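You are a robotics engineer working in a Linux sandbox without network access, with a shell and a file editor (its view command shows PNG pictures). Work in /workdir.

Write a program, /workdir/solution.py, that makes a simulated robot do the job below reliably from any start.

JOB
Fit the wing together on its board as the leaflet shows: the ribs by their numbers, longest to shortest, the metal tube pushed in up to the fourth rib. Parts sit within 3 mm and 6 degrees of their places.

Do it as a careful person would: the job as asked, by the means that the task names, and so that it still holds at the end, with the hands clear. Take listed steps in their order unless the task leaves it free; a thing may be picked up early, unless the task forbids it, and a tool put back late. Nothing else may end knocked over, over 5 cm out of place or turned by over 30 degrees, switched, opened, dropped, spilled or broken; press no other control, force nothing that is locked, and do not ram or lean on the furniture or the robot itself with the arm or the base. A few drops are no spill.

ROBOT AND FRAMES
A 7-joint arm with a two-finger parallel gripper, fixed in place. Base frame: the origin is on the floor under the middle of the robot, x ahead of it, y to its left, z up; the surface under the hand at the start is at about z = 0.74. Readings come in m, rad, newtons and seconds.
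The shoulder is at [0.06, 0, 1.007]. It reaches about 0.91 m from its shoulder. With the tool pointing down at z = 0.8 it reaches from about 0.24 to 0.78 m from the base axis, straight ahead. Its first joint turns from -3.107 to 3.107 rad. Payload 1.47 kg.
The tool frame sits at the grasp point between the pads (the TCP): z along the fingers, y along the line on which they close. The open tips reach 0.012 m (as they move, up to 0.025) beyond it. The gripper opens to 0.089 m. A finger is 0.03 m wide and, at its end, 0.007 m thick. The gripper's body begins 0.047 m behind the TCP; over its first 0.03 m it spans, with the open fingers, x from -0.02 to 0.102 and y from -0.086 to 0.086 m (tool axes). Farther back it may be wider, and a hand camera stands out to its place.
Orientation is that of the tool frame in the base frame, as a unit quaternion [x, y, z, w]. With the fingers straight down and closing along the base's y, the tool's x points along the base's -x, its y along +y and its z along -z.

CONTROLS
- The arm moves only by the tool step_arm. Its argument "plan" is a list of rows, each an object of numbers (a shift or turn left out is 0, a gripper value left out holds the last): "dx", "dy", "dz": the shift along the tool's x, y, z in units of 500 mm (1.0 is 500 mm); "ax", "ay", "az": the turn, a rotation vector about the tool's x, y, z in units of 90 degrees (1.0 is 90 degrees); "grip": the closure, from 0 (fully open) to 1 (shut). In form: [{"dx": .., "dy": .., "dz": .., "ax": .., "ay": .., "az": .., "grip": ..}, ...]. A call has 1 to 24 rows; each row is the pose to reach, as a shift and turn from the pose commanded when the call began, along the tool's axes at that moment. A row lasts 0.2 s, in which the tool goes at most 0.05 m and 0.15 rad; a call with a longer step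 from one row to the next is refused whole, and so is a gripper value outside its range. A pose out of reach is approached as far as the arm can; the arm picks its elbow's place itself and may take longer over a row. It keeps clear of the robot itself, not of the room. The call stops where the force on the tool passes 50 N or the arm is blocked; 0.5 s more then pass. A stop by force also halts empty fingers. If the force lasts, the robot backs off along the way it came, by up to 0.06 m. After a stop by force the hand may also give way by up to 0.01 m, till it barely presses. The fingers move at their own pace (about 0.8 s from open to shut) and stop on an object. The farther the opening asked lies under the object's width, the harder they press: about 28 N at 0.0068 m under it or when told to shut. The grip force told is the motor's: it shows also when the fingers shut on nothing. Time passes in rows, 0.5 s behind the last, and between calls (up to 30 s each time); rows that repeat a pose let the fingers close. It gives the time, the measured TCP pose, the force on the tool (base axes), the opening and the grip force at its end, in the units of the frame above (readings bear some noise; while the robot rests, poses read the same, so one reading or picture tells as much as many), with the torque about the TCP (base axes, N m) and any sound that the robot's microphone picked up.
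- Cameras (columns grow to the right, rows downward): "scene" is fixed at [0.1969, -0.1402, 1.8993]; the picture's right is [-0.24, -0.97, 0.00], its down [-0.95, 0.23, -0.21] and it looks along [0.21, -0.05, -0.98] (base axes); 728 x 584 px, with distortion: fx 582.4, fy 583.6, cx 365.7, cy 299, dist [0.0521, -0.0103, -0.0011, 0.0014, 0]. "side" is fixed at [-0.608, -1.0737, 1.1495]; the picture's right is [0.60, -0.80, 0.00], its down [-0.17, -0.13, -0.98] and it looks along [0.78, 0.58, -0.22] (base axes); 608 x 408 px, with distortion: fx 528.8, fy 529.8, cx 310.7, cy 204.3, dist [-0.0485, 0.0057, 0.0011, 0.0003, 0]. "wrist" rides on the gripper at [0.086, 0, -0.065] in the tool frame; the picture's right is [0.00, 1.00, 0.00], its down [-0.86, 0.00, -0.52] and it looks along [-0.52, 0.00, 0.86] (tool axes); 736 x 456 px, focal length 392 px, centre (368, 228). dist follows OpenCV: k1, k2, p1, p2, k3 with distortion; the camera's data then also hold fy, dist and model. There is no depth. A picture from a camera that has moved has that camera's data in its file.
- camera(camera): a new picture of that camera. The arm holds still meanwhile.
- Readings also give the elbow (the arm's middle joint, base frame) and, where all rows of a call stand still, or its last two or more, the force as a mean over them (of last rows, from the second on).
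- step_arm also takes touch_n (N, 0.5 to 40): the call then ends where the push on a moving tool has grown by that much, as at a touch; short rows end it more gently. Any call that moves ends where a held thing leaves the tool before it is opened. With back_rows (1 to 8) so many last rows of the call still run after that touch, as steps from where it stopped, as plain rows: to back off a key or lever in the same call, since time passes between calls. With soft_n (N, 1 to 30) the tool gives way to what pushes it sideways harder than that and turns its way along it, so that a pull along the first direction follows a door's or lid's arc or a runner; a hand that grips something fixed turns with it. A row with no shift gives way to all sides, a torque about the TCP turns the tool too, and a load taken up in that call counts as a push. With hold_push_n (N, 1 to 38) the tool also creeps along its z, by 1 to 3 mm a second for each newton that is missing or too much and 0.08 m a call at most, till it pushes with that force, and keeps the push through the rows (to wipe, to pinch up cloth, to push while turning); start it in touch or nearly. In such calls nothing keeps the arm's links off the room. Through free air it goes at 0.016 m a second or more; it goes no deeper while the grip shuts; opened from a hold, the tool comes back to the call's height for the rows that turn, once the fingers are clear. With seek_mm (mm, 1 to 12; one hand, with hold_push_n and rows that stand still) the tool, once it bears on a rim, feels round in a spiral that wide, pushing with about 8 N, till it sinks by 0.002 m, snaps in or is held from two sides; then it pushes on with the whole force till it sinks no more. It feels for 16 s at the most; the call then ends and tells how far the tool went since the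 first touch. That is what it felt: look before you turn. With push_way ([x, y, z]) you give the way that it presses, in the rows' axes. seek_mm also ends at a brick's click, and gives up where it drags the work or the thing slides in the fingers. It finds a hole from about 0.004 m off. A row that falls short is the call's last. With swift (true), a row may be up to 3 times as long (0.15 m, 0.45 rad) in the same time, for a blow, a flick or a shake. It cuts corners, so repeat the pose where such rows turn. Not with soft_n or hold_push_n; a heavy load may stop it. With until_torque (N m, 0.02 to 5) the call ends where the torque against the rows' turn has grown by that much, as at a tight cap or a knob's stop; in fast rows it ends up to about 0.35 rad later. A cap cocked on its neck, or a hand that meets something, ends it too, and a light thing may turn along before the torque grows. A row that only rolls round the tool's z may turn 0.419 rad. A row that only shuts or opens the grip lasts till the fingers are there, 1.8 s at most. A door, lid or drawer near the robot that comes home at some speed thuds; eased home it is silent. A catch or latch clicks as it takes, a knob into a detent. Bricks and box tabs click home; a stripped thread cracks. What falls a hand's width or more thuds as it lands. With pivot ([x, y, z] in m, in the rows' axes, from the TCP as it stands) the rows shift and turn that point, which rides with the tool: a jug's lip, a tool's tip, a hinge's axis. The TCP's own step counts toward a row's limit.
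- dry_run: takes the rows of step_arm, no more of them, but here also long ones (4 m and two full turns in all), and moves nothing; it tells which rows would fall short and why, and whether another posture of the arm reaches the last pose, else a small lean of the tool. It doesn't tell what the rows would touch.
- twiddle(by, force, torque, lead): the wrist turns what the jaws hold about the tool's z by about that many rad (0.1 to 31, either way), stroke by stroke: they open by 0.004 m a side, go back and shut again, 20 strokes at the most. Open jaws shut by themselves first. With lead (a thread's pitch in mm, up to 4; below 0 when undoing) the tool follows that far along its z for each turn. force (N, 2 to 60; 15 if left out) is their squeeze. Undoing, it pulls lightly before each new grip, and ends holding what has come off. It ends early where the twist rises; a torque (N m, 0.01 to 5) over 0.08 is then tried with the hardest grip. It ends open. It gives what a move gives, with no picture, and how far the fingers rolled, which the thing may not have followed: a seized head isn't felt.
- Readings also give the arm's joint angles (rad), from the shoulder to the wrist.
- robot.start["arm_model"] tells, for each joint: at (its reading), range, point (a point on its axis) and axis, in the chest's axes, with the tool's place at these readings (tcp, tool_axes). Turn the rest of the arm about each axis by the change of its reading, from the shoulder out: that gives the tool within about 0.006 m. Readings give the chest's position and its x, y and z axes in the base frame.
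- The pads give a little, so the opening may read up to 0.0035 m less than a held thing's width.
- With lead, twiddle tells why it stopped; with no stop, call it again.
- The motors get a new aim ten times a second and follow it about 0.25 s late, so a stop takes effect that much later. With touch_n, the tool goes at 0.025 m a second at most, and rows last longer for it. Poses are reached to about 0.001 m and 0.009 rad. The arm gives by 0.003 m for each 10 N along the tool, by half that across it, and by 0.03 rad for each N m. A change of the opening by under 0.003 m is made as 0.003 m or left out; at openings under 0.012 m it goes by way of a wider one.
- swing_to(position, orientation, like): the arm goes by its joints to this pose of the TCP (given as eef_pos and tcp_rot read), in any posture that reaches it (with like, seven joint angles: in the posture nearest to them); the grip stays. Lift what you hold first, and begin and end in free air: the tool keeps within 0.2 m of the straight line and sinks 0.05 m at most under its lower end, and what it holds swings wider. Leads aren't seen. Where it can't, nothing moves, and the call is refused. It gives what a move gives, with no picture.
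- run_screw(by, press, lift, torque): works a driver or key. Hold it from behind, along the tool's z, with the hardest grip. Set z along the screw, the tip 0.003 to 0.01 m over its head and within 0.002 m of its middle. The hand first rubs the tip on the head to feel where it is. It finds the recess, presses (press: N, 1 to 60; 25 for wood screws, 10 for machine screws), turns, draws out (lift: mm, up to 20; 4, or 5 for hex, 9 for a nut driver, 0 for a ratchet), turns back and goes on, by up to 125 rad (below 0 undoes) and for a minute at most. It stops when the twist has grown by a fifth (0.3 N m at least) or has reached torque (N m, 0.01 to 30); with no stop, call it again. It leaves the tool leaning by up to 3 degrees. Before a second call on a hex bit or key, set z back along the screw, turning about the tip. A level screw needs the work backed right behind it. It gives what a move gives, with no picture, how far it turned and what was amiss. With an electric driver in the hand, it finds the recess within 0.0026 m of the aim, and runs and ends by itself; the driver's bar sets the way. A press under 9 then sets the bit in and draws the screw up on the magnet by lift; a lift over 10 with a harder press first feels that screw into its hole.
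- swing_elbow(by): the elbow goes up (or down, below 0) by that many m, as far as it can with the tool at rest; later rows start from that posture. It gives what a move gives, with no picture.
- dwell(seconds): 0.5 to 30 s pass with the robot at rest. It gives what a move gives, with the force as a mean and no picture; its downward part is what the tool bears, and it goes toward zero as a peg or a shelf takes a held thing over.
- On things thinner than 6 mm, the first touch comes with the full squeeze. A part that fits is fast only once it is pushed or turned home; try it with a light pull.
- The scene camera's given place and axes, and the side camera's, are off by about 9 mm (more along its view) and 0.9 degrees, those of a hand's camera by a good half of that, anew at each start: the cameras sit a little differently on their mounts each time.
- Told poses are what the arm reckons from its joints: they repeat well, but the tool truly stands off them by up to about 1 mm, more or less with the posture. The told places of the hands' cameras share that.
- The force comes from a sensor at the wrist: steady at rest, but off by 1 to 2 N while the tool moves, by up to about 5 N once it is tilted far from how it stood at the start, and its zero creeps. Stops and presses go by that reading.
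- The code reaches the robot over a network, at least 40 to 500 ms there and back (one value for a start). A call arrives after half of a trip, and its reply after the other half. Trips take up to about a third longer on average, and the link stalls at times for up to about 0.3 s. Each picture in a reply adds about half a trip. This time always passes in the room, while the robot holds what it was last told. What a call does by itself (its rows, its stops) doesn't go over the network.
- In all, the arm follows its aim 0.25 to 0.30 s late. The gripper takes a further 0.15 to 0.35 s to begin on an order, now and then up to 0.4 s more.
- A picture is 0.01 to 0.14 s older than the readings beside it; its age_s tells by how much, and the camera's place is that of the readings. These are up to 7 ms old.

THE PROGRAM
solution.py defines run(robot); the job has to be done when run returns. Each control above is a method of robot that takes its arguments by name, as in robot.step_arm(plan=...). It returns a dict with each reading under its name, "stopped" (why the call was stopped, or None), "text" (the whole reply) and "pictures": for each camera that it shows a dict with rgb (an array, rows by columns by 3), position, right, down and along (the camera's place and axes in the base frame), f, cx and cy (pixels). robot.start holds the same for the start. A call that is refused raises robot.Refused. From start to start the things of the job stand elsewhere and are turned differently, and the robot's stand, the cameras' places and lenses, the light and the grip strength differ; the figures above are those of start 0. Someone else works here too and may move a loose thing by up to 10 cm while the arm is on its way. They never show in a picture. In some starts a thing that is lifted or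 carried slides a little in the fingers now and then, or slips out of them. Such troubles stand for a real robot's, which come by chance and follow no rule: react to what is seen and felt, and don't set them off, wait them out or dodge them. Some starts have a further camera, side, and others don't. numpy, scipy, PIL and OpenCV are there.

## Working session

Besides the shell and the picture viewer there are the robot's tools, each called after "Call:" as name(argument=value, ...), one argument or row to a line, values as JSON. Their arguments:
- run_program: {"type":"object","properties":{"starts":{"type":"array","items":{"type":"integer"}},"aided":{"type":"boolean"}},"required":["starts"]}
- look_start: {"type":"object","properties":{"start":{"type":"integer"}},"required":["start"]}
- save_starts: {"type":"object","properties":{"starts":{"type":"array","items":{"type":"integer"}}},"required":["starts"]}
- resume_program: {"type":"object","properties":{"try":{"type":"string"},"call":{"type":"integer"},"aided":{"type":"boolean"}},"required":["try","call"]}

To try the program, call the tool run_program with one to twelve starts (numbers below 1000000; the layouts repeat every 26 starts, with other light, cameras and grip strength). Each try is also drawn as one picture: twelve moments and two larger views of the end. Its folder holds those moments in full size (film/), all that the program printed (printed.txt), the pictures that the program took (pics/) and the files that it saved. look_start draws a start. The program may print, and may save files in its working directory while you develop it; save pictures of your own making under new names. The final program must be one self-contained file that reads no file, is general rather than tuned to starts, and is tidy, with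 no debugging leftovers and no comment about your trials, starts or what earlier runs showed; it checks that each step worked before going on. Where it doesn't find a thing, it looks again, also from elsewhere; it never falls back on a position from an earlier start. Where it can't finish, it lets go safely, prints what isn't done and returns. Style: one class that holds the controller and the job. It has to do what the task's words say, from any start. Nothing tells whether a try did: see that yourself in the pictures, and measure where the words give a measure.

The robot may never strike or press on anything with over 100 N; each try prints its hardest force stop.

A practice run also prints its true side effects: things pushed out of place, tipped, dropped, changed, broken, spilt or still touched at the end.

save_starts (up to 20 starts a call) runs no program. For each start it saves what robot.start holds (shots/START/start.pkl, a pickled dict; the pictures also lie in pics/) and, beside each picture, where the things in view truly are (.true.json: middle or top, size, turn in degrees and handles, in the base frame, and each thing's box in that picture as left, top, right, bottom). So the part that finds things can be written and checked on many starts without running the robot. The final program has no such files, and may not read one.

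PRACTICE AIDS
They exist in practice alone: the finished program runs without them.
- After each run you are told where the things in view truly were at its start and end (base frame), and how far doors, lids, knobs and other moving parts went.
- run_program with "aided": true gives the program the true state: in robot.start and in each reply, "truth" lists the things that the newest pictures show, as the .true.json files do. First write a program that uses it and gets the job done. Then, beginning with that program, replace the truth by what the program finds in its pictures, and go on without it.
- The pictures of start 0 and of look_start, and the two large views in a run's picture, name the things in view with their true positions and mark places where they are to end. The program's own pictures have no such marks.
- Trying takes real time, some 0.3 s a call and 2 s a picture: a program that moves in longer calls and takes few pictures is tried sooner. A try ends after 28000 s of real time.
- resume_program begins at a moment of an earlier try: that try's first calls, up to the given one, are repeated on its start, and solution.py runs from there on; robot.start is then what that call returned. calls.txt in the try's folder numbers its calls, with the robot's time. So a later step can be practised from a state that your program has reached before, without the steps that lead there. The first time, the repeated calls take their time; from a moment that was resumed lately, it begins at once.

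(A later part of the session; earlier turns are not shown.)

```bash
cd /workdir && cat src/a_geometry.py src/b_vision.py
```

```text
"""Assembles the glider wing on its building board.

Lengths are in mm and poses are 4 x 4 matrices.  The board's frame has its origin in the middle
of the top face, x (u) from root to tip and y (v) toward the leading edge.  A part's frame has
its origin in the middle of its underside, x along it and y across it, where the fingers close.
"""
from copy import copy
from itertools import product
from types import SimpleNamespace

import cv2
import numpy as np
from scipy.spatial.transform import Rotation

TABLE_Z = 740.0
BOARD_Z = 760.0
RACK_Z = 744.0
REST_Z = 752.0
SHOULDER = np.array([60.0, 0.0, 1007.0])
FULL_OPENING = 88.9
CAMERA_TILT = 0.5429
CRUISE_Z = 865.0
TIPPING = 1.134
ATTEMPTS = 14
LOOKOUTS = ((425, 20), (320, -110), (0, 60), (620, 160), (560, -140), (380, 260), (-425, 20), (-320, -110), (0, -120),
            (-600, 120))


# ---------------------------------------------------------------- poses

def pose(x=0.0, y=0.0, z=0.0, yaw=0.0, pitch=0.0, roll=0.0):
    matrix = np.eye(4)
    matrix[:3, :3] = Rotation.from_euler('ZYX', [yaw, pitch, roll]).as_matrix()
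    matrix[:3, 3] = x, y, z
    return matrix


def twist(step):
    """The pose made of a shift (mm) and a rotation vector (mrad)."""
    matrix = np.eye(4)
    matrix[:3, :3] = cv2.Rodrigues(np.array(step[3:], float) / 1000)[0]
    matrix[:3, 3] = step[:3]
    return matrix


def untwist(matrix):
    return np.r_[matrix[:3, 3], Rotation.from_matrix(matrix[:3, :3]).as_rotvec() * 1000]


def inverse(matrix):
    result = np.eye(4)
    result[:3, :3] = matrix[:3, :3].T
    result[:3, 3] = -matrix[:3, :3].T @ matrix[:3, 3]
    return result


def apply(matrix, points):
    return np.asarray(points, float) @ matrix[:3, :3].T + matrix[:3, 3]


def shifted(matrix, step):
    result = matrix.copy()
    result[:3, 3] += step
    return result


def raised(matrix, height):
    return shifted(matrix, (0, 0, height))


def wrap(angle):
    return (angle + np.pi) % (2 * np.pi) - np.pi


def heading_of(matrix):
    return np.arctan2(matrix[1, 0], matrix[0, 0])


def bearing_of(point):
    return np.arctan2(point[1] - SHOULDER[1], point[0] - SHOULDER[0])


def aligned(matrix, other):
    """A pose, turned end for end if that makes it head the same way as another."""
    return matrix @ pose(yaw=np.pi * (matrix[:3, 0] @ other[:3, 0] < 0))


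def hand(point, heading, lean=0.0, roll=0.0):
    """The tool pointing down, its camera toward heading and its fingers leaning that way."""
    return pose(*point, heading, -lean, np.pi + roll)


def fingertip(opening):
    """How far the fingertips reach beyond the TCP."""
    return np.sqrt(55.0 ** 2 - (35.465 - (FULL_OPENING - opening) / 2) ** 2) - 30.0


CAMERA = pose(86, 0, -65, 0, -CAMERA_TILT) @ pose(yaw=np.pi / 2)
HAND = np.array([(0, 0, 25), (115, 25, -60), (115, -25, -60), (115, 0, -110), (0, 70, -50), (0, -70, -50),
                 (0, 0, -150), (0, 0, -300)])


def aimed(tool, point, distance):
    """The tool's pose, shifted so that the camera looks straight at a point."""
    return shifted(tool, point - apply(tool @ CAMERA, (0, 0, distance)))


def viewpoint(point, distance, heading, lean):
    return aimed(hand(point, heading, lean), point, distance)


def strain(tool):
    """How hard a pose is for the arm: 0 when easy, over 1 at the end of its reach or of its wrist's turn."""
    wrist = apply(tool, (0, 0, -247)) - SHOULDER
    axial = wrist @ tool[:3, 2]
    stretch = np.hypot(axial, np.sqrt(wrist @ wrist - axial ** 2) - 76)
    turn = abs(wrap(heading_of(tool) - bearing_of(tool[:3, 3])))
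    return max(0.0, (stretch - 600) / 40, (230 - stretch) / 40, (turn - 2.3) / 0.6) ** 2 + 10 * (stretch > 644)


def intrusion(tool, width, points):
    """How deep the deepest of some points lies under or between the fingers, as they go round a part of this width."""
    x, y, z = apply(inverse(tool), points).T
    return np.min([17 - abs(x), width / 2 + 12 - abs(y), fingertip(width) - z], 0).max(initial=0)


def path(start, end, stride):
    """Poses from start to end, a row apart, turning the way that the wrist's last joint allows."""
    ends = []
    for matrix in (start, end):
        yaw, pitch, roll = Rotation.from_matrix(matrix[:3, :3]).as_euler('ZYX')
        bearing = bearing_of(matrix[:3, 3])
        ends.append(np.r_[matrix[:3, 3], bearing + wrap(yaw - bearing), pitch, roll % (2 * np.pi)])
    change = ends[1] - ends[0]
    turn = abs(change[3]) * 0.4 + np.linalg.norm(change[3:]) * 0.6 + np.linalg.norm(change[4:]) * 0.5
    count = int(np.ceil(max(np.linalg.norm(change[:3]) / stride, turn / 0.14, 1e-6)))
    return [pose(*(ends[0] + change * (k + 1) / count)) for k in range(count)]


def trail(start, targets, stride):
    """Poses from start through all targets."""
    poses = [start]
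    for target in targets:
        if np.abs(target - poses[-1]).max() > 1e-6:
            poses += path(poses[-1], target, stride)
    return poses[1:] or [start]


def nearest_on_path(poses, point):
    """The pose along a path of poses that lies nearest to a point."""
    options = []
    for start, end in zip(poses, poses[1:]):
        step = untwist(inverse(start) @ end)
        share = apply(inverse(start), point) @ step[:3] / max(step[:3] @ step[:3], 1e-9)
        options.append(start @ twist(step * np.clip(share, 0, 1)))
    return min(options, key=lambda option: np.linalg.norm(option[:3, 3] - point))


# ---------------------------------------------------------------- shapes

def prism(outline, axis, low, high, spacing=2.5):
    """A polygon drawn out along an axis, with sample points on all its edges."""
    outline = np.array(outline, float)
    sides = np.roll(outline, -1, 0) - outline
    turn = np.sign(np.sum(outline[:, 0] * sides[:, 1] - outline[:, 1] * sides[:, 0]))
    normals = np.insert(turn * sides[:, ::-1] * [1, -1], axis, 0, 1)
    normals /= np.linalg.norm(normals, axis=1)[:, None]
    near, far = np.insert(outline, axis, low, 1), np.insert(outline, axis, high, 1)
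    cap = np.eye(3)[axis]
    faces, samples = [near, far], []
    for i in range(len(outline)):
        j = (i + 1) % len(outline)
        faces.append(np.array([near[i], near[j], far[j], far[i]]))
        for a, b, first, second in ((near[i], near[j], normals[i], -cap), (far[i], far[j], normals[i], cap),
                                    (near[i], far[i], normals[i], normals[i - 1])):
            length = np.linalg.norm(b - a)
            count = max(1, round(length / (spacing if length > 30 else spacing / 2)) - 1)
            for share in (np.arange(count) + 1) / (count + 1):
                samples.append([a + (b - a) * share, (b - a) / length, first, second])
    return SimpleNamespace(faces=faces, samples=np.array(samples), corners=np.vstack([near, far]))


def moved(shape, matrix):
    samples = shape.samples @ matrix[:3, :3].T
    samples[:, 0] += matrix[:3, 3]
    return SimpleNamespace(faces=[apply(matrix, face) for face in shape.faces], samples=samples,
                           corners=apply(matrix, shape.corners))


def joined(shapes):
    return SimpleNamespace(faces=[face for shape in shapes for face in shape.faces],
                           samples=np.vstack([shape.samples for shape in shapes]),
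                           corners=np.vstack([shape.corners for shape in shapes]))


def slot(middle, width, mouth, floor):
    """Corners of a square slot, from low x to high x."""
    a, b = middle - width / 2, middle + width / 2
    return [(a, mouth), (a, floor), (b, floor), (b, mouth)]


def chord(u):
    return 190 - 6 * (u + 159) / 44


def spar_shape(height, sweep):
    top = []
    for x in np.arange(-154, 155, 44) / np.cos(sweep):
        top += [(x - 3.1, height), (x - 2.2, height - 2), (x - 2.2, height / 2),
                (x + 2.2, height / 2), (x + 2.2, height - 2), (x + 3.1, height)]
    bottom = [(-166, 0)] + slot(-44, 9.2, 0, 3) + [(168, 0)]
    return prism(bottom + [(168, height)] + top[::-1] + [(-166, height)], 1, -2, 2)


def rib_top(c, x):
    s = ((c - 34) / 2 + 10.65 - x) / c
    return 1.4 * c * (0.2969 * np.sqrt(s) - 0.126 * s - 0.3516 * s ** 2 + 0.2843 * s ** 3 - 0.1015 * s ** 4)


def rib_shape(c):
    half, main = (c - 34) / 2, 0.22 * c - 6.35
    notch, floor = main + 20, rib_top(c, main + 20) - 9
    bottom = [(-half, 0)] + slot(main - 0.4 * c, 4.8, 0, 6) + slot(main, 4.6, 0, 7) + [(half, 0)]
    nose = [(x, rib_top(c, x)) for x in np.linspace(half, notch + 4.2, 4)]
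    dip = [(notch + 3.25, floor + 7), (notch + 3.25, floor), (notch - 3.25, floor), (notch - 3.25, floor + 7.5)]
    back = [(x, rib_top(c, x)) for x in np.linspace(notch - 4.2, -half, 13)]
    return prism(bottom + nose + dip + back, 1, -2, 2)


def tip_shape(low=0.0):
    flat = slot(-32.6, 5.4, 15, 2.5) + slot(26.1, 4.6, 15, 2.5) + slot(46.1, 7.5, 15, 6)
    arc = [(55.25, 15), (55.1, 9), (54, 4.4), (52, 0.6), (48, -3.5), (44, -6.25), (40, -8.3), (30, -11.6),
           (20, -13.55), (10, -14.65)]
    return prism(flat + arc + [(0, -15)] + [(-x, y) for x, y in arc[::-1]], 2, low, 16)


def box_outline(width, height):
    return [(-width / 2, 0), (width / 2, 0), (width / 2, height), (-width / 2, height)]


def make_part(name, kind, body, place, tips, spots, rolls=(), face=None):
    """A part with its place on the board.

    tips is the height above its underside to which the fingertips go, spots are the points along it where
    the fingers find room at that place, and rolls are the angles by which it can fall over.
    """
    length, width, height = np.ptp(body.corners, axis=0)
    part = SimpleNamespace(name=name, kind=kind, material=kind, body=body, shape=face or body, place=place,
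                           length=length, width=width, height=height, roll=0.0, offset=np.eye(4),
                           tips=tips, spots={spot: abs(spot - spots[0]) / 150 for spot in spots}, crowding={},
                           balance=0.05 * length * (kind == 'rib'), crosswise=False,
                           pose=None, hint=None, last_seen=None, blocked=[], open_side=0, fitted=False)
    part.fallen = [posture_of(part, roll) for roll in np.radians(rolls)]
    return part


def resting(body, roll):
    """The pose that rolls a body and lays it centred on the plane z = 0."""
    _, y, z = apply(pose(roll=roll), body.corners).T
    return pose(0, -(y.min() + y.max()) / 2, -z.min(), roll=roll)


def posture_of(part, roll):
    """A part that has rolled by an angle, as a part of its own; its place is where it can be laid down."""
    posture = copy(part)
    posture.roll, posture.offset, posture.tips = roll, resting(part.body, roll), None
    posture.body = posture.shape = moved(part.body, posture.offset)
    _, posture.width, posture.height = np.ptp(posture.body.corners, axis=0)
    posture.spots = {part.balance + step: abs(step) / 100 + 2 * (abs(step) > 9)
                     for step in range(-168, 169, 8 if part.kind == 'rib' else 24)
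                     if abs(part.balance + step) < part.length / 2 + 5}
    if part.kind == 'spar':
        posture.material = 'rib'
        posture.place = pose(-5, 6, 8, roll=0.45) if abs(roll) > 2.5 else part.place
    elif part.kind == 'tip':
        posture.tips, posture.place = 5, pose(100, -99)
    elif part.kind == 'tube':
        posture.place = pose(0, 152, TABLE_Z - BOARD_Z)
    elif part.kind == 'rib' and roll:
        side, (u, v, _) = 2 * np.sign(roll), part.place[:3, 3]
        posture.place = pose(np.clip(u + 12, -140, 140), v - 7, 13, np.pi / 2)
        if abs(roll) > 0.7:
            posture.material = 'face'
            posture.shape = moved(prism(part.body.faces[0][:, ::2], 1, side - 0.01, side + 0.01), posture.offset)
    elif part.kind != 'rib':
        posture.crosswise, posture.place = True, pose(-5, -7, 12.6, -np.pi / 2, 0.0296)
        posture.spots = {135: 0, -135: 0, 150: 0.3, -150: 0.3, 0: 4}
    return posture


def section(part, spot):
    """The middle and the width of a part where the fingers close on it, and the height that their tips go to."""
    x, y, z = part.body.samples[:, 0].T
    near = abs(x - spot) < 15
    y, z = y[near], z[near]
    tips = z.min() - 1 if np.ptp(y) > 10 else max(z.min() - 1, z.max() - 14)
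    return (y.min() + y.max()) / 2, np.ptp(y), tips if part.tips is None else part.tips


def make_parts():
    """The parts in the leaflet's order."""
    nose = prism([(-4.5, 0), (3, 0), (4.5, 2), (4.5, 5.5), (1.8, 10.2), (-4.5, 14)], 0, -167, 167)
    wedge = prism([(11, 0), (11, 8), (-11, 4), (-11, 0)], 0, -167, 167)
    tube = prism([(4 * np.cos(a), 4 + 4 * np.sin(a)) for a in np.arange(16) * np.pi / 8], 0, -85, 85)
    spar_spots, edge_spots = (0, -18, 24, 55, -72, 80, -103, 103), (0, -24, 24, -55, 55, -80, 80, -103, 103)
    ribs = [make_part(f'rib {i + 1}', 'rib', rib_shape(chord(u)), pose(u, 46.35 - 0.22 * chord(u), 0, np.pi / 2),
                      7, (max(0, 10 - 3 * i), -6), (90, -90, 50, -50, 25, -25))
            for i, u in enumerate(range(-159, 150, 44))]
    return [
        make_part('main spar', 'spar', spar_shape(14, 0), pose(-5, 40), 4, spar_spots, (90, -90, 180)),
        make_part('rear spar', 'spar', spar_shape(12, 0.05449), pose(-5, -27.6, 0, 0.05449), 3.5, spar_spots,
                  (90, -90, 180)),
        make_part('leading edge', 'edge', nose, pose(-5, 82.82, 0, -0.03816), 0.5, edge_spots, (90, -120)),
        make_part('trailing edge', 'edge', wedge, pose(-5, -70.68, 0, 0.09787), -1.2, edge_spots, (90, -90)),
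        *ribs,
        make_part('carbon spar', 'carbon', prism(box_outline(6, 9), 0, -160, 160), pose(-5, 60, 12.5, 0, 0.021),
                  2, (0, -44, 44, -88, 88), (90,)),
        make_part('tip block', 'tip', tip_shape(), pose(166.7, 13.9, 0, np.pi / 2), 11, (0,), face=tip_shape(15.99)),
        make_part('tube', 'tube', tube, pose(-114, 13, 8), -1, (-28, -12))]


def jig_blocks(parts):
    """The orange blocks that are glued to the board."""
    def block(length, top, at):
        return moved(prism([(0, 0), (5, 0), (5, top), (1.5, top), (0, top - 1.5)], 0, -length / 2, length / 2), at)

    blocks = []
    for part in parts[:4]:
        top = 7 if part.height > 10 else 4.5
        for x in np.array([-132, 132]) / part.place[0, 0]:
            for turn in (0, np.pi):
                blocks.append(block(12, top, part.place @ pose(x, yaw=turn) @ pose(y=part.width / 2 + 0.35)))
        if part.kind == 'spar':
            blocks.append(moved(prism(box_outline(16, 2.6), 0, -4, 4), part.place @ pose(-44)))
        else:
            for turn in (-np.pi / 2, np.pi / 2):
                blocks.append(block(part.width, top, part.place @ pose(yaw=turn) @ pose(y=167.5)))
    return blocks + [block(16, 7, pose(182.4, 14, 0, -np.pi / 2))]


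def plan_lines():
    """Sample points and directions on the lines that are printed on the board."""
    ends = [((u, 40 + 0.28 * chord(u), 0), (u, 40 - 0.72 * chord(u), 0)) for u in range(-159, 150, 44)]
    ends += [((-170, 40 + k * chord(-170), 0), (160, 40 + k * chord(160), 0)) for k in (0, -0.4, 0.28, -0.72)]
    samples = []
    for a, b in np.array(ends, float):
        length = np.linalg.norm(b - a)
        samples += [[a + (b - a) * s / length - [0, 0.17, 0], (b - a) / length] for s in np.arange(1.5, length, 3)]
    return np.array(samples)


# ---------------------------------------------------------------- pictures

TABLE_TINT = np.array([-0.28, -0.21])


def tint_of(colours):
    """Log ratios of red and of blue to green."""
    logs = np.log(colours + 4)
    return logs[..., 0] - logs[..., 1], logs[..., 2] - logs[..., 1]


def white_balance(rgb):
    """Gains that give the green table its true tint, or None if the picture shows no table."""
    colours = cv2.blur(rgb, (5, 5))[::4, ::4].reshape(-1, 3).astype(np.float32)
    red, blue = tint_of(colours)
    green = (red < -0.06) & (blue < -0.08) & (red + blue < -0.33) & (colours[:, 1] > 40)
    if green.mean() < 0.05:
        return None
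    shift = TABLE_TINT - [np.median(red[green]), np.median(blue[green])]
    return np.exp([shift[0], 0, shift[1]]).astype(np.float32)


def is_table(colours):
    red, blue = tint_of(colours)
    return (red < -0.1) & (blue < -0.05) & (colours[..., 1] > 12)


def is_paper(colours, white):
    """Whether colours can be those of the board's paper, which looks warmer in the shade of wood."""
    red, blue = tint_of(colours)
    level = colours[..., 1] / white
    return (red - blue < np.interp(level, (0.35, 0.85), (0.47, 0.19))) & (red > -0.13) & (level > 0.16)


def is_kind(colours, kind, white):
    """Whether colours can be those of a part of this kind."""
    red, blue = tint_of(colours)
    if kind == 'sheet':
        return is_paper(colours, white)
    if kind == 'block':
        return (red > 0.3) & (red - blue > 0.7)
    if kind == 'tip':
        return (red > 0.5) & (blue > -0.4) & (colours[..., 0] > 0.25 * white)
    if kind == 'carbon':
        level = colours[..., 1] / white
        return (red > -0.1) & (red - blue < np.interp(level, (0.15, 0.3), (0.2, 0.08))) & (level < 0.7)
    if kind == 'tube':
        return (red > -0.1) & (red - blue < 0.2)
    if kind == 'face':
        return (red > 0) & (red < 0.26) & (red - blue > 0.25) & (colours[..., 1] > 0.45 * white)
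    if kind == 'edge':
        return (red > -0.04) & (red < 0.3) & (red - blue > 0.12) & (colours[..., 1] > 0.2 * white)
    return (red > 0.02) & (red < 0.62) & (red - blue > 0.25)


def make_view(picture, position, opening, gains):
    """A picture with the tool's pose; the picture's axes tell the tool's turn more finely than the readings."""
    axes = Rotation.from_matrix(np.array([picture['right'], picture['down'], picture['along']]).T).as_matrix()
    tool = pose(*position)
    tool[:3, :3] = axes @ CAMERA[:3, :3].T
    rgb = np.asarray(picture['rgb']).astype(np.float32)
    image = rgb * gains
    burnt = (rgb[..., 0] > 248) & (image[..., 2] < 0.85 * image[..., 1])
    image[burnt, 0] = np.maximum(image[burnt, 0], 1.08 * image[burnt, 1])
    table = is_table(cv2.blur(image, (3, 3)))
    white = min(250.0, 1.75 * np.median(image[..., 1][table])) if table.mean() > 0.01 else 200.0
    return SimpleNamespace(image=image, camera=tool @ CAMERA, tool=tool, opening=opening, white=white,
                           focal=picture['f'], centre=np.array([picture['cx'], picture['cy']]) - 0.5)


def project(view, points):
    """Pixels of points that are given in the camera's frame."""
    return points[..., :2] / np.maximum(points[..., 2:], 5) * view.focal + view.centre


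def paint(view, shape, relation, scale=1):
    """The mask of a shape whose pose in the camera's frame is relation."""
    mask = np.zeros(np.array(view.image.shape[:2]) * scale, np.uint8)
    for face in shape.faces:
        points = apply(relation, face)
        if points[:, 2].min() < 10:
            points = clip_near(points)
        if len(points):
            pixels = (project(view, points) + 0.5) * scale - 0.5
            cv2.fillPoly(mask, [np.round(pixels * 16).astype(np.int32)], 1, shift=4)
    return mask


def clip_near(points, near=10):
    kept = []
    for a, b in zip(points, np.roll(points, -1, 0)):
        if a[2] >= near:
            kept.append(a)
        if (a[2] >= near) != (b[2] >= near):
            kept.append(a + (b - a) * (near - a[2]) / (b[2] - a[2]))
    return np.array(kept)


def unhidden(view, mount):
    """The mask of the pixels that the fingers leave free."""
    end, half = fingertip(view.opening), view.opening / 2
    fingers = [prism([(side * half, end), (side * (half + 7.5), end), (side * (half + 9), end - 17),
                      (side * (half + 13), end - 17), (side * (half + 24), end - 70), (side * half, end - 70)],
                     0, -15.5, 15.5, 50) for side in (-1, 1)]
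    mask = paint(view, joined(fingers), inverse(CAMERA @ mount))
    mask[[0, -1]] = 0
    free = cv2.dilate(mask, np.ones((9, 9), np.uint8)) == 0
    free[:2], free[-2:], free[:, :2], free[:, -2:] = False, False, False, False
    return free


def read_mask(mask, pixels):
    """A mask's values at pixels; False outside the picture."""
    cells = np.round(pixels).astype(int)
    inside = (cells >= 0).all(-1) & (cells < mask.shape[::-1]).all(-1)
    cells = np.where(inside[..., None], cells, 0)
    return inside & (mask[cells[..., 1], cells[..., 0]] > 0)


def read_image(view, pixels):
    pixels = pixels.astype(np.float32)
    return cv2.remap(view.image, pixels[..., 0], pixels[..., 1], cv2.INTER_LINEAR, borderMode=cv2.BORDER_REPLICATE)


def colours_at(view, points):
    return read_image(view, project(view, apply(view.seen, points))[None])[0]


def crosswise(view, points, directions, relation):
    """Pixels of points on edges, and unit vectors across those edges in the picture."""
    pixels = project(view, apply(relation, points))
    along = project(view, apply(relation, points + 0.1 * directions)) - pixels
    along /= np.linalg.norm(along, axis=1)[:, None] + 1e-12
    return pixels, along[:, ::-1] * [1, -1]


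def outline(view, shape, relation):
    """The visible points of a shape's outline: in its frame, as pixels, and their outward normals."""
    eye = inverse(relation)[:3, 3]
    points, directions, first, second = shape.samples.transpose(1, 0, 2)
    rim = ((eye - points) * first).sum(1) * ((eye - points) * second).sum(1) < 0
    rim &= apply(relation, points)[:, 2] > 20
    points = points[rim]
    pixels, normals = crosswise(view, points, directions[rim], relation)
    mask = paint(view, shape, relation, 2)
    ahead, behind = (read_mask(mask, (pixels + side * normals) * 2 + 0.5) for side in (1.2, -1.2))
    normals[ahead] *= -1
    keep = (ahead != behind) & read_mask(view.free, pixels)
    return points[keep], pixels[keep], normals[keep]


def profiles(view, pixels, normals, offsets, spread=1):
    """Colours along the normals, and whether the fingers leave them free."""
    spots = pixels[:, None] + normals[:, None] * offsets[:, None]
    sideways = (normals[:, ::-1] * [1, -1])[:, None]
    colours = np.mean([read_image(view, spots + k * sideways) for k in range(-spread, spread + 1)], 0)
    return colours, read_mask(view.free, spots)


NO_MARKS = np.zeros((0, 3)), np.zeros((0, 2)), np.zeros((0, 2))


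def contrast(inner, outer):
    """Weights that tell two lights apart, mainly by tint, as shading changes their brightness."""
    change, mean = outer - inner, outer + inner
    share = (change * mean).sum(-1, keepdims=True) / ((mean * mean).sum(-1, keepdims=True) + 1e-12)
    weights = change - 0.96 * share * mean
    return weights, np.maximum((weights * change).sum(-1), 1e-12)


def outline_marks(view, shape, kind, relation, reach):
    """Points of a shape's outline, each with the nearest place where the picture shows that outline."""
    points, pixels, normals = outline(view, shape, relation)
    if not len(points):
        return NO_MARKS
    offsets = np.arange(-reach - 4, reach + 4.1, 0.5)
    colours, free = profiles(view, pixels, normals, offsets)
    body = is_kind(colours, kind, view.white) & free
    if kind == 'tip':
        ground = colours[..., 0] - colours[..., 1] < 0.15 * view.white
    elif kind in ('face', 'carbon'):
        ground = ~body
    elif kind == 'sheet':
        ground = is_table(colours) | is_kind(colours, 'rib', view.white)
    else:
        ground = is_table(colours) | is_paper(colours, view.white) & read_mask(view.board, pixels)[:, None]
        if kind == 'tube':
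            ground |= is_kind(colours, 'rib', view.white)
        else:
            body &= ~ground
    ground &= free & ~body
    light = (colours / 255) ** 2.2
    at = np.arange(8, len(offsets) - 8)
    steep = contrast(np.roll(light, 2, 1), np.roll(light, -2, 1))[1]
    edge = (steep[:, at] >= steep[:, at - 1]) & (steep[:, at] > steep[:, at + 1])
    edge &= steep[:, at] > 0.12 * contrast(light[:, at - 6], light[:, at + 6])[1]
    edge &= (ground[:, at + 4] | ground[:, at + 7]) & (body[:, at - 3] | body[:, at - 6]) & ~ground[:, at - 3]
    found = edge.any(1)
    best = at[np.where(edge, np.abs(offsets[at]), np.inf).argmin(1)][found]
    window = np.take_along_axis(light[found], (best[:, None] + np.arange(-5, 6))[..., None], 1)
    inner, outer = window[:, :2].mean(1), window[:, -2:].mean(1)
    weights, total = contrast(inner, outer)
    level = ((window - inner[:, None]) * weights[:, None]).sum(2) / total[:, None]
    shift = offsets[best] - 2.75 + 0.5 * (1 - np.clip(2 * level - 0.5, 0, 1)).sum(1)
    return points[found], pixels[found] + normals[found] * shift[:, None], normals[found]


def line_marks(view, lines, relation, reach):
    """Points of the printed lines, each with the place where the picture shows a line."""
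    pixels, normals = crosswise(view, lines[:, 0], lines[:, 1], relation)
    keep = read_mask(view.free, pixels) & (apply(relation, lines[:, 0])[:, 2] > 20)
    if not keep.any():
        return NO_MARKS
    points, pixels, normals = lines[keep, 0], pixels[keep], normals[keep]
    offsets = np.arange(-reach - 4, reach + 4.1, 0.5)
    colours, free = profiles(view, pixels, normals, offsets, 3)
    red = colours[..., 0]
    paper = is_paper(colours, view.white) & free
    depth = np.minimum(red[:, :-14], red[:, 14:]) - red[:, 7:-7]
    depth *= paper[:, :-14] & paper[:, 14:] & (np.abs(red[:, :-14] - red[:, 14:]) < 0.06 * view.white)
    depth *= colours[:, 7:-7, 2] > red[:, 7:-7] - 0.04 * view.white
    best, rows = depth.argmax(1), np.arange(len(depth))
    window = np.take_along_axis(red, best[:, None] + np.arange(15), 1)
    ink = np.clip(np.linspace(window[:, 0], window[:, -1], 15, axis=1) - window, 0, None) ** 2
    shift = offsets[best] + 0.5 * (ink * np.arange(15)).sum(1) / (ink.sum(1) + 1e-6)
    found = depth[rows, best] > 0.03 * view.white
    return points[found], (pixels + normals * shift[:, None])[found], normals[found]


def adjust(views, relate, gauge, spreads, reaches):
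    """Fits unknowns so that a model meets the pictures.

    relate(unknowns) gives the model's pose in each camera's frame, gauge(view, relation, reach) the marks,
    and spreads how far each unknown may be from zero.  Also returns how many marks agree.
    """
    spreads = np.array(spreads, float)
    unknowns = np.zeros(len(spreads))

    def misses(values):
        return np.concatenate([((project(view, apply(relation, points)) - pixels) * normals).sum(1)
                               for view, relation, (points, pixels, normals) in zip(views, relate(values), marks)])

    for reach in reaches:
        marks = [gauge(view, relation, reach) for view, relation in zip(views, relate(unknowns))]
        now = misses(unknowns)
        slopes = np.array([misses(unknowns + step) - now for step in np.eye(len(spreads)) * 0.1]).T * 10
        step = np.zeros(len(spreads))
        for scale in np.geomspace(reach, reach / 5, 5):
            weighted = slopes.T / (1 + ((now + slopes @ step) / scale) ** 2)
            step = -np.linalg.solve(weighted @ slopes + np.diag(spreads ** -2), weighted @ now + unknowns / spreads ** 2)
        unknowns = unknowns + step
    return unknowns, int((np.abs(misses(unknowns)) < 1.0).sum())
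```

```bash
cd /workdir && cat src/c_find.py
```

```text
# ---------------------------------------------------------------- finding things

def on_plane(view, pixels, height):
    """Where the rays through pixels meet a level plane."""
    rays = np.c_[(pixels - view.centre) / view.focal, np.ones(len(pixels))] @ view.camera[:3, :3].T
    return view.camera[:3, 3] + rays * ((height - view.camera[2, 3]) / np.minimum(rays[:, 2], -0.05))[:, None]


def match_blocks(view, blocks):
    """The board's rough pose from the pattern of its orange blocks, or None."""
    colours = cv2.blur(view.image, (2, 2))
    red, blue = tint_of(colours)
    orange = (red > 0.4) & (blue < -0.4) & (colours[..., 0] > 0.4 * view.white) & view.free
    _, _, stats, middles = cv2.connectedComponentsWithStats(orange.astype(np.uint8))
    spots = on_plane(view, middles[stats[:, 4] >= 5][1:], BOARD_Z + 4)[:, :2]
    if not 6 <= len(spots) <= 120:
        return None
    spots = spots[:, 0] + 1j * spots[:, 1]
    model = np.array([complex(*block.corners.mean(0)[:2]) for block in blocks])
    best, result = 5.5, None
    for yaw in np.radians(np.arange(0, 360, 1.5)):
        shifts = (spots[:, None] - model * np.exp(1j * yaw))
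        trials = shifts.ravel()
        scores = np.exp(-np.abs(shifts - trials[:, None, None]).min(2) ** 2 / 50).sum(1)
        if scores.max() > best:
            best, middle = scores.max(), trials[scores.argmax()]
            result = pose(middle.real, middle.imag, BOARD_Z, yaw)
    return result


def wing_masks(view, parts, board):
    """The pixels that may show a fitted part, and those that are sure to show its wood unless something lies on it."""
    wood, carbon = np.zeros((2, *view.free.shape), np.uint8)
    for part in parts:
        if part.fitted:
            (carbon if part.kind == 'carbon' else wood)[paint(view, part.body, view.seen @ board @ part.place) > 0] = 1
    margin = np.ones((3, 3), np.uint8)
    return cv2.dilate(wood | carbon, margin) > 0, cv2.erode(wood, margin) > cv2.dilate(carbon, margin, iterations=2)


def materials(view):
    """A map of the picture for each material: 1 where it shows, -1 where something else does, 0 where unknown."""
    colours = cv2.GaussianBlur(view.image, (0, 0), 0.7)
    table = is_table(colours) & view.free
    if table.mean() > 0.02:
        weight = cv2.blur(table.astype(np.float32), (81, 81))[..., None]
        light = cv2.blur(colours * table[..., None], (81, 81)) + 0.03 * np.median(colours[table], 0)
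        colours = colours * (weight + 0.03) / light * np.exp([TABLE_TINT[0], 0, TABLE_TINT[1]]) * 115
    red, blue = tint_of(colours)
    level, warmth = colours[..., 1] / 200, red - blue
    pale = (red > -0.11) & (blue < -0.14) & (warmth > 0.1) & (level > 0.6)
    grey = (red > -0.1) & (warmth < 0.23) & ~pale
    span = np.ones((int(16 * view.focal / (view.camera[2, 3] - BOARD_Z)) | 1,) * 2, np.uint8)
    beyond = cv2.morphologyEx((grey & view.free & (view.board == 0)).astype(np.uint8), cv2.MORPH_OPEN, span)
    beyond = cv2.morphologyEx(cv2.dilate(beyond, span), cv2.MORPH_CLOSE, span, iterations=3) > 0
    scarlet = (red > 0.5) & (blue > -0.48 * red) & (level > 0.08)
    wood = ((red > -0.02) & (warmth > 0.2) | pale) & (red < 0.72) & ~scarlet
    wood &= ~(is_paper(colours, 200) & (view.board > 0))
    masks = dict(rib=wood, edge=wood & (red < 0.19) & (level > 0.6) & (warmth < 0.8),
                 spar=wood & ((red > 0.16) | (level < 0.6)), face=wood & (red < 0.26) & (level > 0.5), tip=scarlet,
                 carbon=np.where(view.board, is_kind(colours, 'carbon', 170),
                                 grey & (level < 0.75) | (level < 0.17) & (warmth < 0.4)),
                 tube=grey & (level > np.where(view.board, 0.2, 0.35)))
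    layers = {kind: np.where(mask & ~beyond, 1, -1).astype(np.float32) * view.clear for kind, mask in masks.items()}
    for kind in ('rib', 'edge', 'spar', 'face'):
        layers[kind][view.wing & (layers[kind] > 0)] = 0
    layers['tube'] *= np.where((layers['tube'] < 0) | (view.board == 0), 1, 0.2 + 4 * view.wood).astype(np.float32)
    return layers


def lay_flat(view, layer, height, cell):
    """A map of the picture as seen from above on a level plane, and the place of the map's middle."""
    middle = on_plane(view, view.centre[None], height)[0]
    half = int(min(1.15 * np.linalg.norm(middle - view.camera[:3, 3]), 500) / cell)
    grid = np.arange(-half, half + 1) * cell
    points = np.dstack([*np.meshgrid(grid, grid), np.zeros((len(grid),) * 2)]) + middle
    pixels = project(view, apply(view.seen, points)).astype(np.float32)
    return cv2.remap(layer, pixels[..., 0], pixels[..., 1], cv2.INTER_LINEAR), middle


def find_bars(view, layer, length, width, height, least, cell=2.0):
    """Poses of rectangles that are filled with a material and have little of it round them, best first."""
    flat, middle = lay_flat(view, layer, height, cell)
    half = len(flat) // 2
    inner = [int(size / cell) | 1 for size in (length - 4, width - 2)]
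    boxes = [inner, (inner[0] + 14, inner[1]), (inner[0], inner[1] + 10), (inner[0], inner[1] + 14)]
    peaks = []
    for angle in np.arange(0, 180, 1.0 if length > 10 * width else 2.0):
        turned = cv2.warpAffine(flat, cv2.getRotationMatrix2D((half, half), angle, 1), flat.shape)
        bar, longer, wide, wider = (cv2.boxFilter(turned, -1, box, normalize=False) for box in boxes)
        fill = bar / np.prod(inner)
        score = fill - 0.15 * (longer - bar) / (14 * inner[1]) - 0.4 * (wider - wide) / (4 * inner[0])
        score[fill < least] = 0
        while score.max() > least + 0.2:
            row, column = np.unravel_index(score.argmax(), score.shape)
            place = pose(*middle, np.radians(angle)) @ pose((column - half) * cell, (row - half) * cell)
            peaks.append((score[row, column], place))
            score[max(0, row - inner[1] - 4):row + inner[1] + 5] = 0
    found = []
    for _, place in sorted(peaks, key=lambda peak: -peak[0]):
        if not any(overlap(place, length, other, length, width + 12) for other in found):
            found.append(place)
    return found


def overlap(place, length, other, other_length, reach):
    """Whether a bar lies along another one, within a reach to either side."""
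    x, y, _ = apply(inverse(other) @ place, np.outer(np.linspace(-0.5, 0.5, 9), (length, 0, 0))).T
    return ((abs(x) < other_length / 2) & (abs(y) < reach)).mean() > 0.3


def bar_size(part):
    """The rectangle that a part fills when seen from above."""
    if part.kind == 'tip':
        return 104, 24
    if part.material == 'face':
        return part.length, 12
    return part.length, 22 if part.width > 20 else min(part.width, 6)


def fit(part, guess, views, spreads, reaches=(8, 4, 2.5, 2)):
    """The pose near a guess at which a part's outline meets the pictures, and how many of its points agree."""
    values, count = adjust(views, lambda x: [view.seen @ guess @ twist(x) for view in views],
                           lambda view, relation, reach: outline_marks(view, part.shape, part.material, relation, reach),
                           spreads, reaches)
    return guess @ twist(values), count


def cover(view, layer, shape, place):
    """The area of a shape's silhouette that shows a material, less the area that does not."""
    mask = paint(view, shape, view.seen @ place, 3)
    return float((cv2.resize(mask.astype(np.float32), layer.shape[::-1], interpolation=cv2.INTER_AREA) * layer).sum())


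def likeness(view, layer, shape, place):
    """1 where a material fills a shape's silhouette and is nowhere round it, 0 where nothing sets it off."""
    mask = paint(view, shape, view.seen @ place)
    ring = cv2.dilate(mask, np.ones((9, 9), np.uint8)) > cv2.dilate(mask, np.ones((5, 5), np.uint8))
    if mask.sum() < 50 or not ring.any():
        return 0.0
    return float(layer[mask > 0].mean() - layer[ring].mean()) / 2


def right_wood(part, view, place):
    """Tells the two spars apart: the main spar is of a yellower wood than the rear one."""
    inside = (cv2.erode(paint(view, part.shape, view.seen @ place), np.ones((3, 3), np.uint8)) > 0) & view.free
    if part.kind != 'spar' or not inside.any():
        return inside.any()
    red, blue = tint_of(view.image[inside])
    return (-np.median(blue) > 1.45 * np.median(red)) == (part.name == 'main spar')


def between_ends(view, part, place, reach=60):
    """A strip's pose, moved along its length till it lies between the places where its even top face ends."""
    along = np.arange(-part.length / 2 - reach, part.length / 2 + reach + 0.1, 0.25)
    points = [[(x, y, part.height) for x in along] for y in np.linspace(-1.5, 1.5, 5)]
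    pixels = project(view, apply(view.seen @ place, points))
    colours = cv2.GaussianBlur(read_image(view, pixels), (15, 1), 3).mean(0)
    looks = np.array([1.5 * colours[:, 1] / view.white, *2 * np.array(tint_of(colours + 0.08 * view.white))])
    steps = np.linalg.norm(np.gradient(looks, axis=1), axis=0) * read_mask(view.free, pixels[2])
    rough, first = np.cumsum(np.maximum(steps - 0.015, 0)), np.arange(8 * reach + 1)
    last = first + round(part.length * 4)
    scores = steps[first] + steps[last] - 0.5 * (rough[last - 10] - rough[first + 10])
    return place @ pose(along[scores.argmax()] + part.length / 2)


def laid(view, part, middle, surface):
    """The pose of a part on a surface, with its middle on the camera's line of sight through another pose."""
    sight = middle[:3, 3] - view.camera[:3, 3]
    return raised(shifted(middle, sight * (surface + part.height / 2 - middle[2, 3]) / sight[2]), -part.height / 2)


def measure(part, guess, views, surfaces):
    """A part's pose from a wide and a close view; it is tried both ways round and on each surface."""
    if part.kind in ('carbon', 'tube'):
        place = settle(part, guess, views, surfaces, [0.7, 0.4, 0, 0, 0, 4])
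        return between_ends(views[1], part, place, 14) if part.kind == 'carbon' else place
    options = []
    for surface, turn in product(surfaces, (0, np.pi)):
        place = start = laid(views[0], part, guess, surface) @ pose(yaw=turn)
        if part.kind in ('spar', 'edge'):
            place, _ = fit(part, place, views, [4, 3, 4, 1, 40, 20], (14, 8, 4, 2.5))
            options.append(fit(part, place, views[1:], [2, 1, 1, 40 if part.kind == 'spar' else 1, 5, 5], (3, 2, 2)))
        else:
            place, _ = fit(part, place, views[1:], [4, 4, 0.01, 0.01, 0.01, 40], (14, 14, 8, 4, 2.5, 2))
            mismatch = np.linalg.norm((start - place)[:2, 3])
            options.append((place, fit(part, place, views, [1, 1, 0.01, 0.01, 0.01, 5], (3, 2))[1] - 5 * mismatch))
    return max(options, key=lambda option: option[1])[0]


def settle(part, guess, views, surfaces, strides):
    """The pose near a guess at which a part's silhouette covers most of its material; it needs no sharp outline."""
    layers = [materials(view)[part.material] for view in views]

    def score(option):
        return sum(cover(view, layer, part.shape, option) for view, layer in zip(views, layers))

    def refined(place):
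        for size, stride in product((6, 6, 3, 3, 3, 1.5, 1.5, 1), np.diag(strides)[np.nonzero(strides)]):
            place = max((place @ twist(step * stride) for step in (0, size, -size)), key=score)
        return place

    places = sorted((laid(views[0], part, guess, surface) for surface in surfaces), key=score)
    return max(map(refined, places[-2:]), key=score)


def roll_of(place):
    return np.arctan2(place[2, 1], place[2, 2])


def in_wing(views, shape, place):
    """Whether a shape's silhouettes lie mainly on parts that are fitted."""
    masks = [(paint(view, shape, view.seen @ place) > 0) & view.free for view in views]
    return np.mean([view.wing[mask].sum() / max(1, mask.sum()) for view, mask in zip(views, masks)]) > 0.7


def identify(parts, wide, guess, views, surfaces):
    """The posture and pose that best explain a loose thing, which may have fallen over or lie aslant.

    Also returns the share of the outline that the pictures bear out.
    """
    def trial(posture, start):
        roll = 200 if posture.kind == 'tip' or posture.kind == 'rib' and posture.roll else 5
        place, count = fit(posture, start, views, [4, 3, 4, roll, 40, 20], (14, 14, 8, 4, 2.5, 2))
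        edge_on = posture.material == 'face' and abs(posture.roll + roll_of(place)) < 0.5
        wrong = edge_on or abs(roll_of(place)) > 1.15 or in_wing(views, posture.shape, place)
        return 0 if wrong else count, posture, place

    options = [trial(posture, laid(wide, posture, guess, surface) @ pose(yaw=turn))
               for part in parts for posture in (part, *part.fallen) for surface in surfaces for turn in (0, np.pi)]
    options = sorted(options, key=lambda option: -option[0])[:3]
    options += [trial(posture, place @ pose(step)) for _, posture, place in options for step in (-24, -12, 0, 12, 24)]
    count, posture, place = max(options, key=lambda option: option[0])
    return posture, place, count / max(1, sum(len(outline(view, posture.shape, view.seen @ place)[0]) for view in views))


def crowding(view, part, place):
    """For each spot along a part, the share of the room for the fingers that something else takes up."""
    shares = {}
    for spot in part.spots:
        middle, width, _ = section(part, spot)
        points = apply(place, [(spot + x, middle + side * (width / 2 + y), 0)
                               for x in range(-16, 17, 4) for y in (4, 7, 10, 14) for side in (-1, 1)])
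        colours = colours_at(view, points)
        shares[spot] = 1 - (is_table(colours) | is_paper(colours, view.white)).mean()
    return shares


def open_side(view, part, place):
    """The side of a part, 1 or -1, on which there is much more bare table than on the other, or else 0."""
    points = np.array(list(product(np.linspace(-0.45, 0.45, 19) * part.length, part.width / 2 + np.array([5, 9, 13]), [0])))
    left, right = (is_table(colours_at(view, apply(place, points * (1, side, 1)))).mean() for side in (1, -1))
    return np.sign(left - right) * (abs(left - right) > 0.3)


def clings(part, before, after, place, height):
    """Whether the wood beside a part has come along with it, when the part was lifted between two views."""
    points = apply(place, list(product(range(-140, 141, 2), (-34, -28, -22, -16, -10, 10, 16, 22, 28, 34), [0])))
    signs = []
    for view, lift, own in ((before, 0, 0), (after, 0, height), (after, height, height)):
        itself = cv2.dilate(paint(view, part.shape, view.seen @ raised(place, own)), np.ones((13, 13), np.uint8))
        pixels = project(view, apply(view.seen, points + (0, 0, lift))).astype(np.float32)[None]
        signs.append(cv2.remap(materials(view)['rib'] * (itself == 0), pixels[..., 0], pixels[..., 1], cv2.INTER_NEAREST)[0])
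    was, stayed, came = np.array(signs)[:, np.all(signs, 0)]
    return 1.3 * (came != was).sum() + 8 < (stayed != was).sum()


def upright(part, place):
    """A fitted pose without its roll, which the fingers take out, and without a pitch that is mere noise."""
    yaw, pitch, _ = Rotation.from_matrix(place[:3, :3]).as_euler('ZYX')
    middle = pose(*apply(place, (0, 0, part.height / 2)), yaw, pitch if abs(pitch) > 0.015 else 0)
    return middle @ pose(z=-part.height / 2)


def as_gripped(part, posture, place):
    """The posture, with its pose, that the fingers will hold when they close on a part that lies so."""
    if part.kind == 'tip' and place[2, 2] < 0.997:
        held = part if len(part.blocked) % 2 else posture_of(part, 0.0)
        held.pose = place
        return held
    if abs(posture.roll + roll_of(place)) < 0.25:
        posture, place = part, place @ posture.offset
    if abs(roll_of(place)) > 0.25:
        roll = posture.roll + roll_of(place)
    elif posture.roll < -2 and place[2, 3] > BOARD_Z + 8:
        roll = -np.pi / 2
    else:
        posture.pose = upright(posture, place)
        return posture
    held = posture_of(part, roll)
    held.pose = place @ posture.offset @ inverse(held.offset)
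    return held


RACK = SimpleNamespace(material='rib', shape=prism(box_outline(100, 4), 0, -106, 106))


def fit_rack(views, guess):
    """The rack's pose, and for each view a map of the wood that shows beyond its floor."""
    rack, _ = fit(RACK, raised(guess, TABLE_Z - guess[2, 3]), views, [4, 4, 0.01, 0.01, 0.01, 30], (12, 6, 3, 2))
    return rack, [materials(view)['rib'] * (paint(view, RACK.shape, view.seen @ rack) == 0) for view in views]


def rack_moved(view, rack):
    """Whether the rack has slid so far that another rib may stand where one was seen."""
    wood = materials(view)['rib']
    return np.argmax([cover(view, wood, RACK.shape, rack @ pose(shift)) for shift in (0, -26, 26)]) > 0


def read_rack(views, layers, rack, ribs):
    """The ribs that stand in the rack, each with its pose; they are told apart by their lengths."""
    scores, places = np.zeros((2, 8, len(ribs))), {}
    for way, slot_number, number in np.ndindex(scores.shape):
        guess = rack @ pose(26 * slot_number - 91, 0, RACK_Z - TABLE_Z, (way - 0.5) * np.pi)
        place, _ = fit(ribs[number], guess, views, [2, 1, 0.01, 0.01, 0.01, 8], (6, 2.5))
        places[way, slot_number, number] = place
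        scores[way, slot_number, number] = sum(cover(view, layer, ribs[number].shape, place)
                                               for view, layer in zip(views, layers))
    scores[scores.max(2).sum(1).argmax()] += 40
    found = []
    for slot_number in range(8):
        way, number = np.unravel_index(scores[:, slot_number].argmax(), (2, len(ribs)))
        if scores[way, slot_number, number] > 150:
            found.append((ribs[number], places[way, slot_number, number]))
    return found


def find_stray(views, layers, rack, rib, others):
    """The pose of a rib that stands anywhere in the rack among the others, or None."""
    layers = [layer * ~np.any([cv2.dilate(paint(view, other.shape, view.seen @ other.pose), np.ones((5, 5), np.uint8))
                               for other in others] + [0 * layer], 0) for view, layer in zip(views, layers)]
    steps = np.array(list(product(np.arange(-108, 109, 1.5), range(-54, 55, 3), [0]))) @ rack[:3, :3].T
    options = []
    for yaw in np.radians(np.arange(80, 101, 2.5)):
        place = rack @ pose(z=RACK_Z - TABLE_Z, yaw=yaw)
        points = apply(place, rib.shape.samples[::4, 0] * [0.98, 0, 0.9] + [0, 0, 1]) + steps[:, None]
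        scores = 0
        for view, layer in zip(views, layers):
            pixels = project(view, apply(view.seen, points)).astype(np.float32)
            scores += cv2.remap(layer, pixels[..., 0], pixels[..., 1], cv2.INTER_LINEAR).mean(1)
        options.append((scores.max(), shifted(place, steps[scores.argmax()])))
    score, place = max(options, key=lambda option: option[0])
    return fit(rib, place, views, [3, 2, 1, 0.01, 10, 20], (6, 3, 2))[0] if score > 0.12 else None
```

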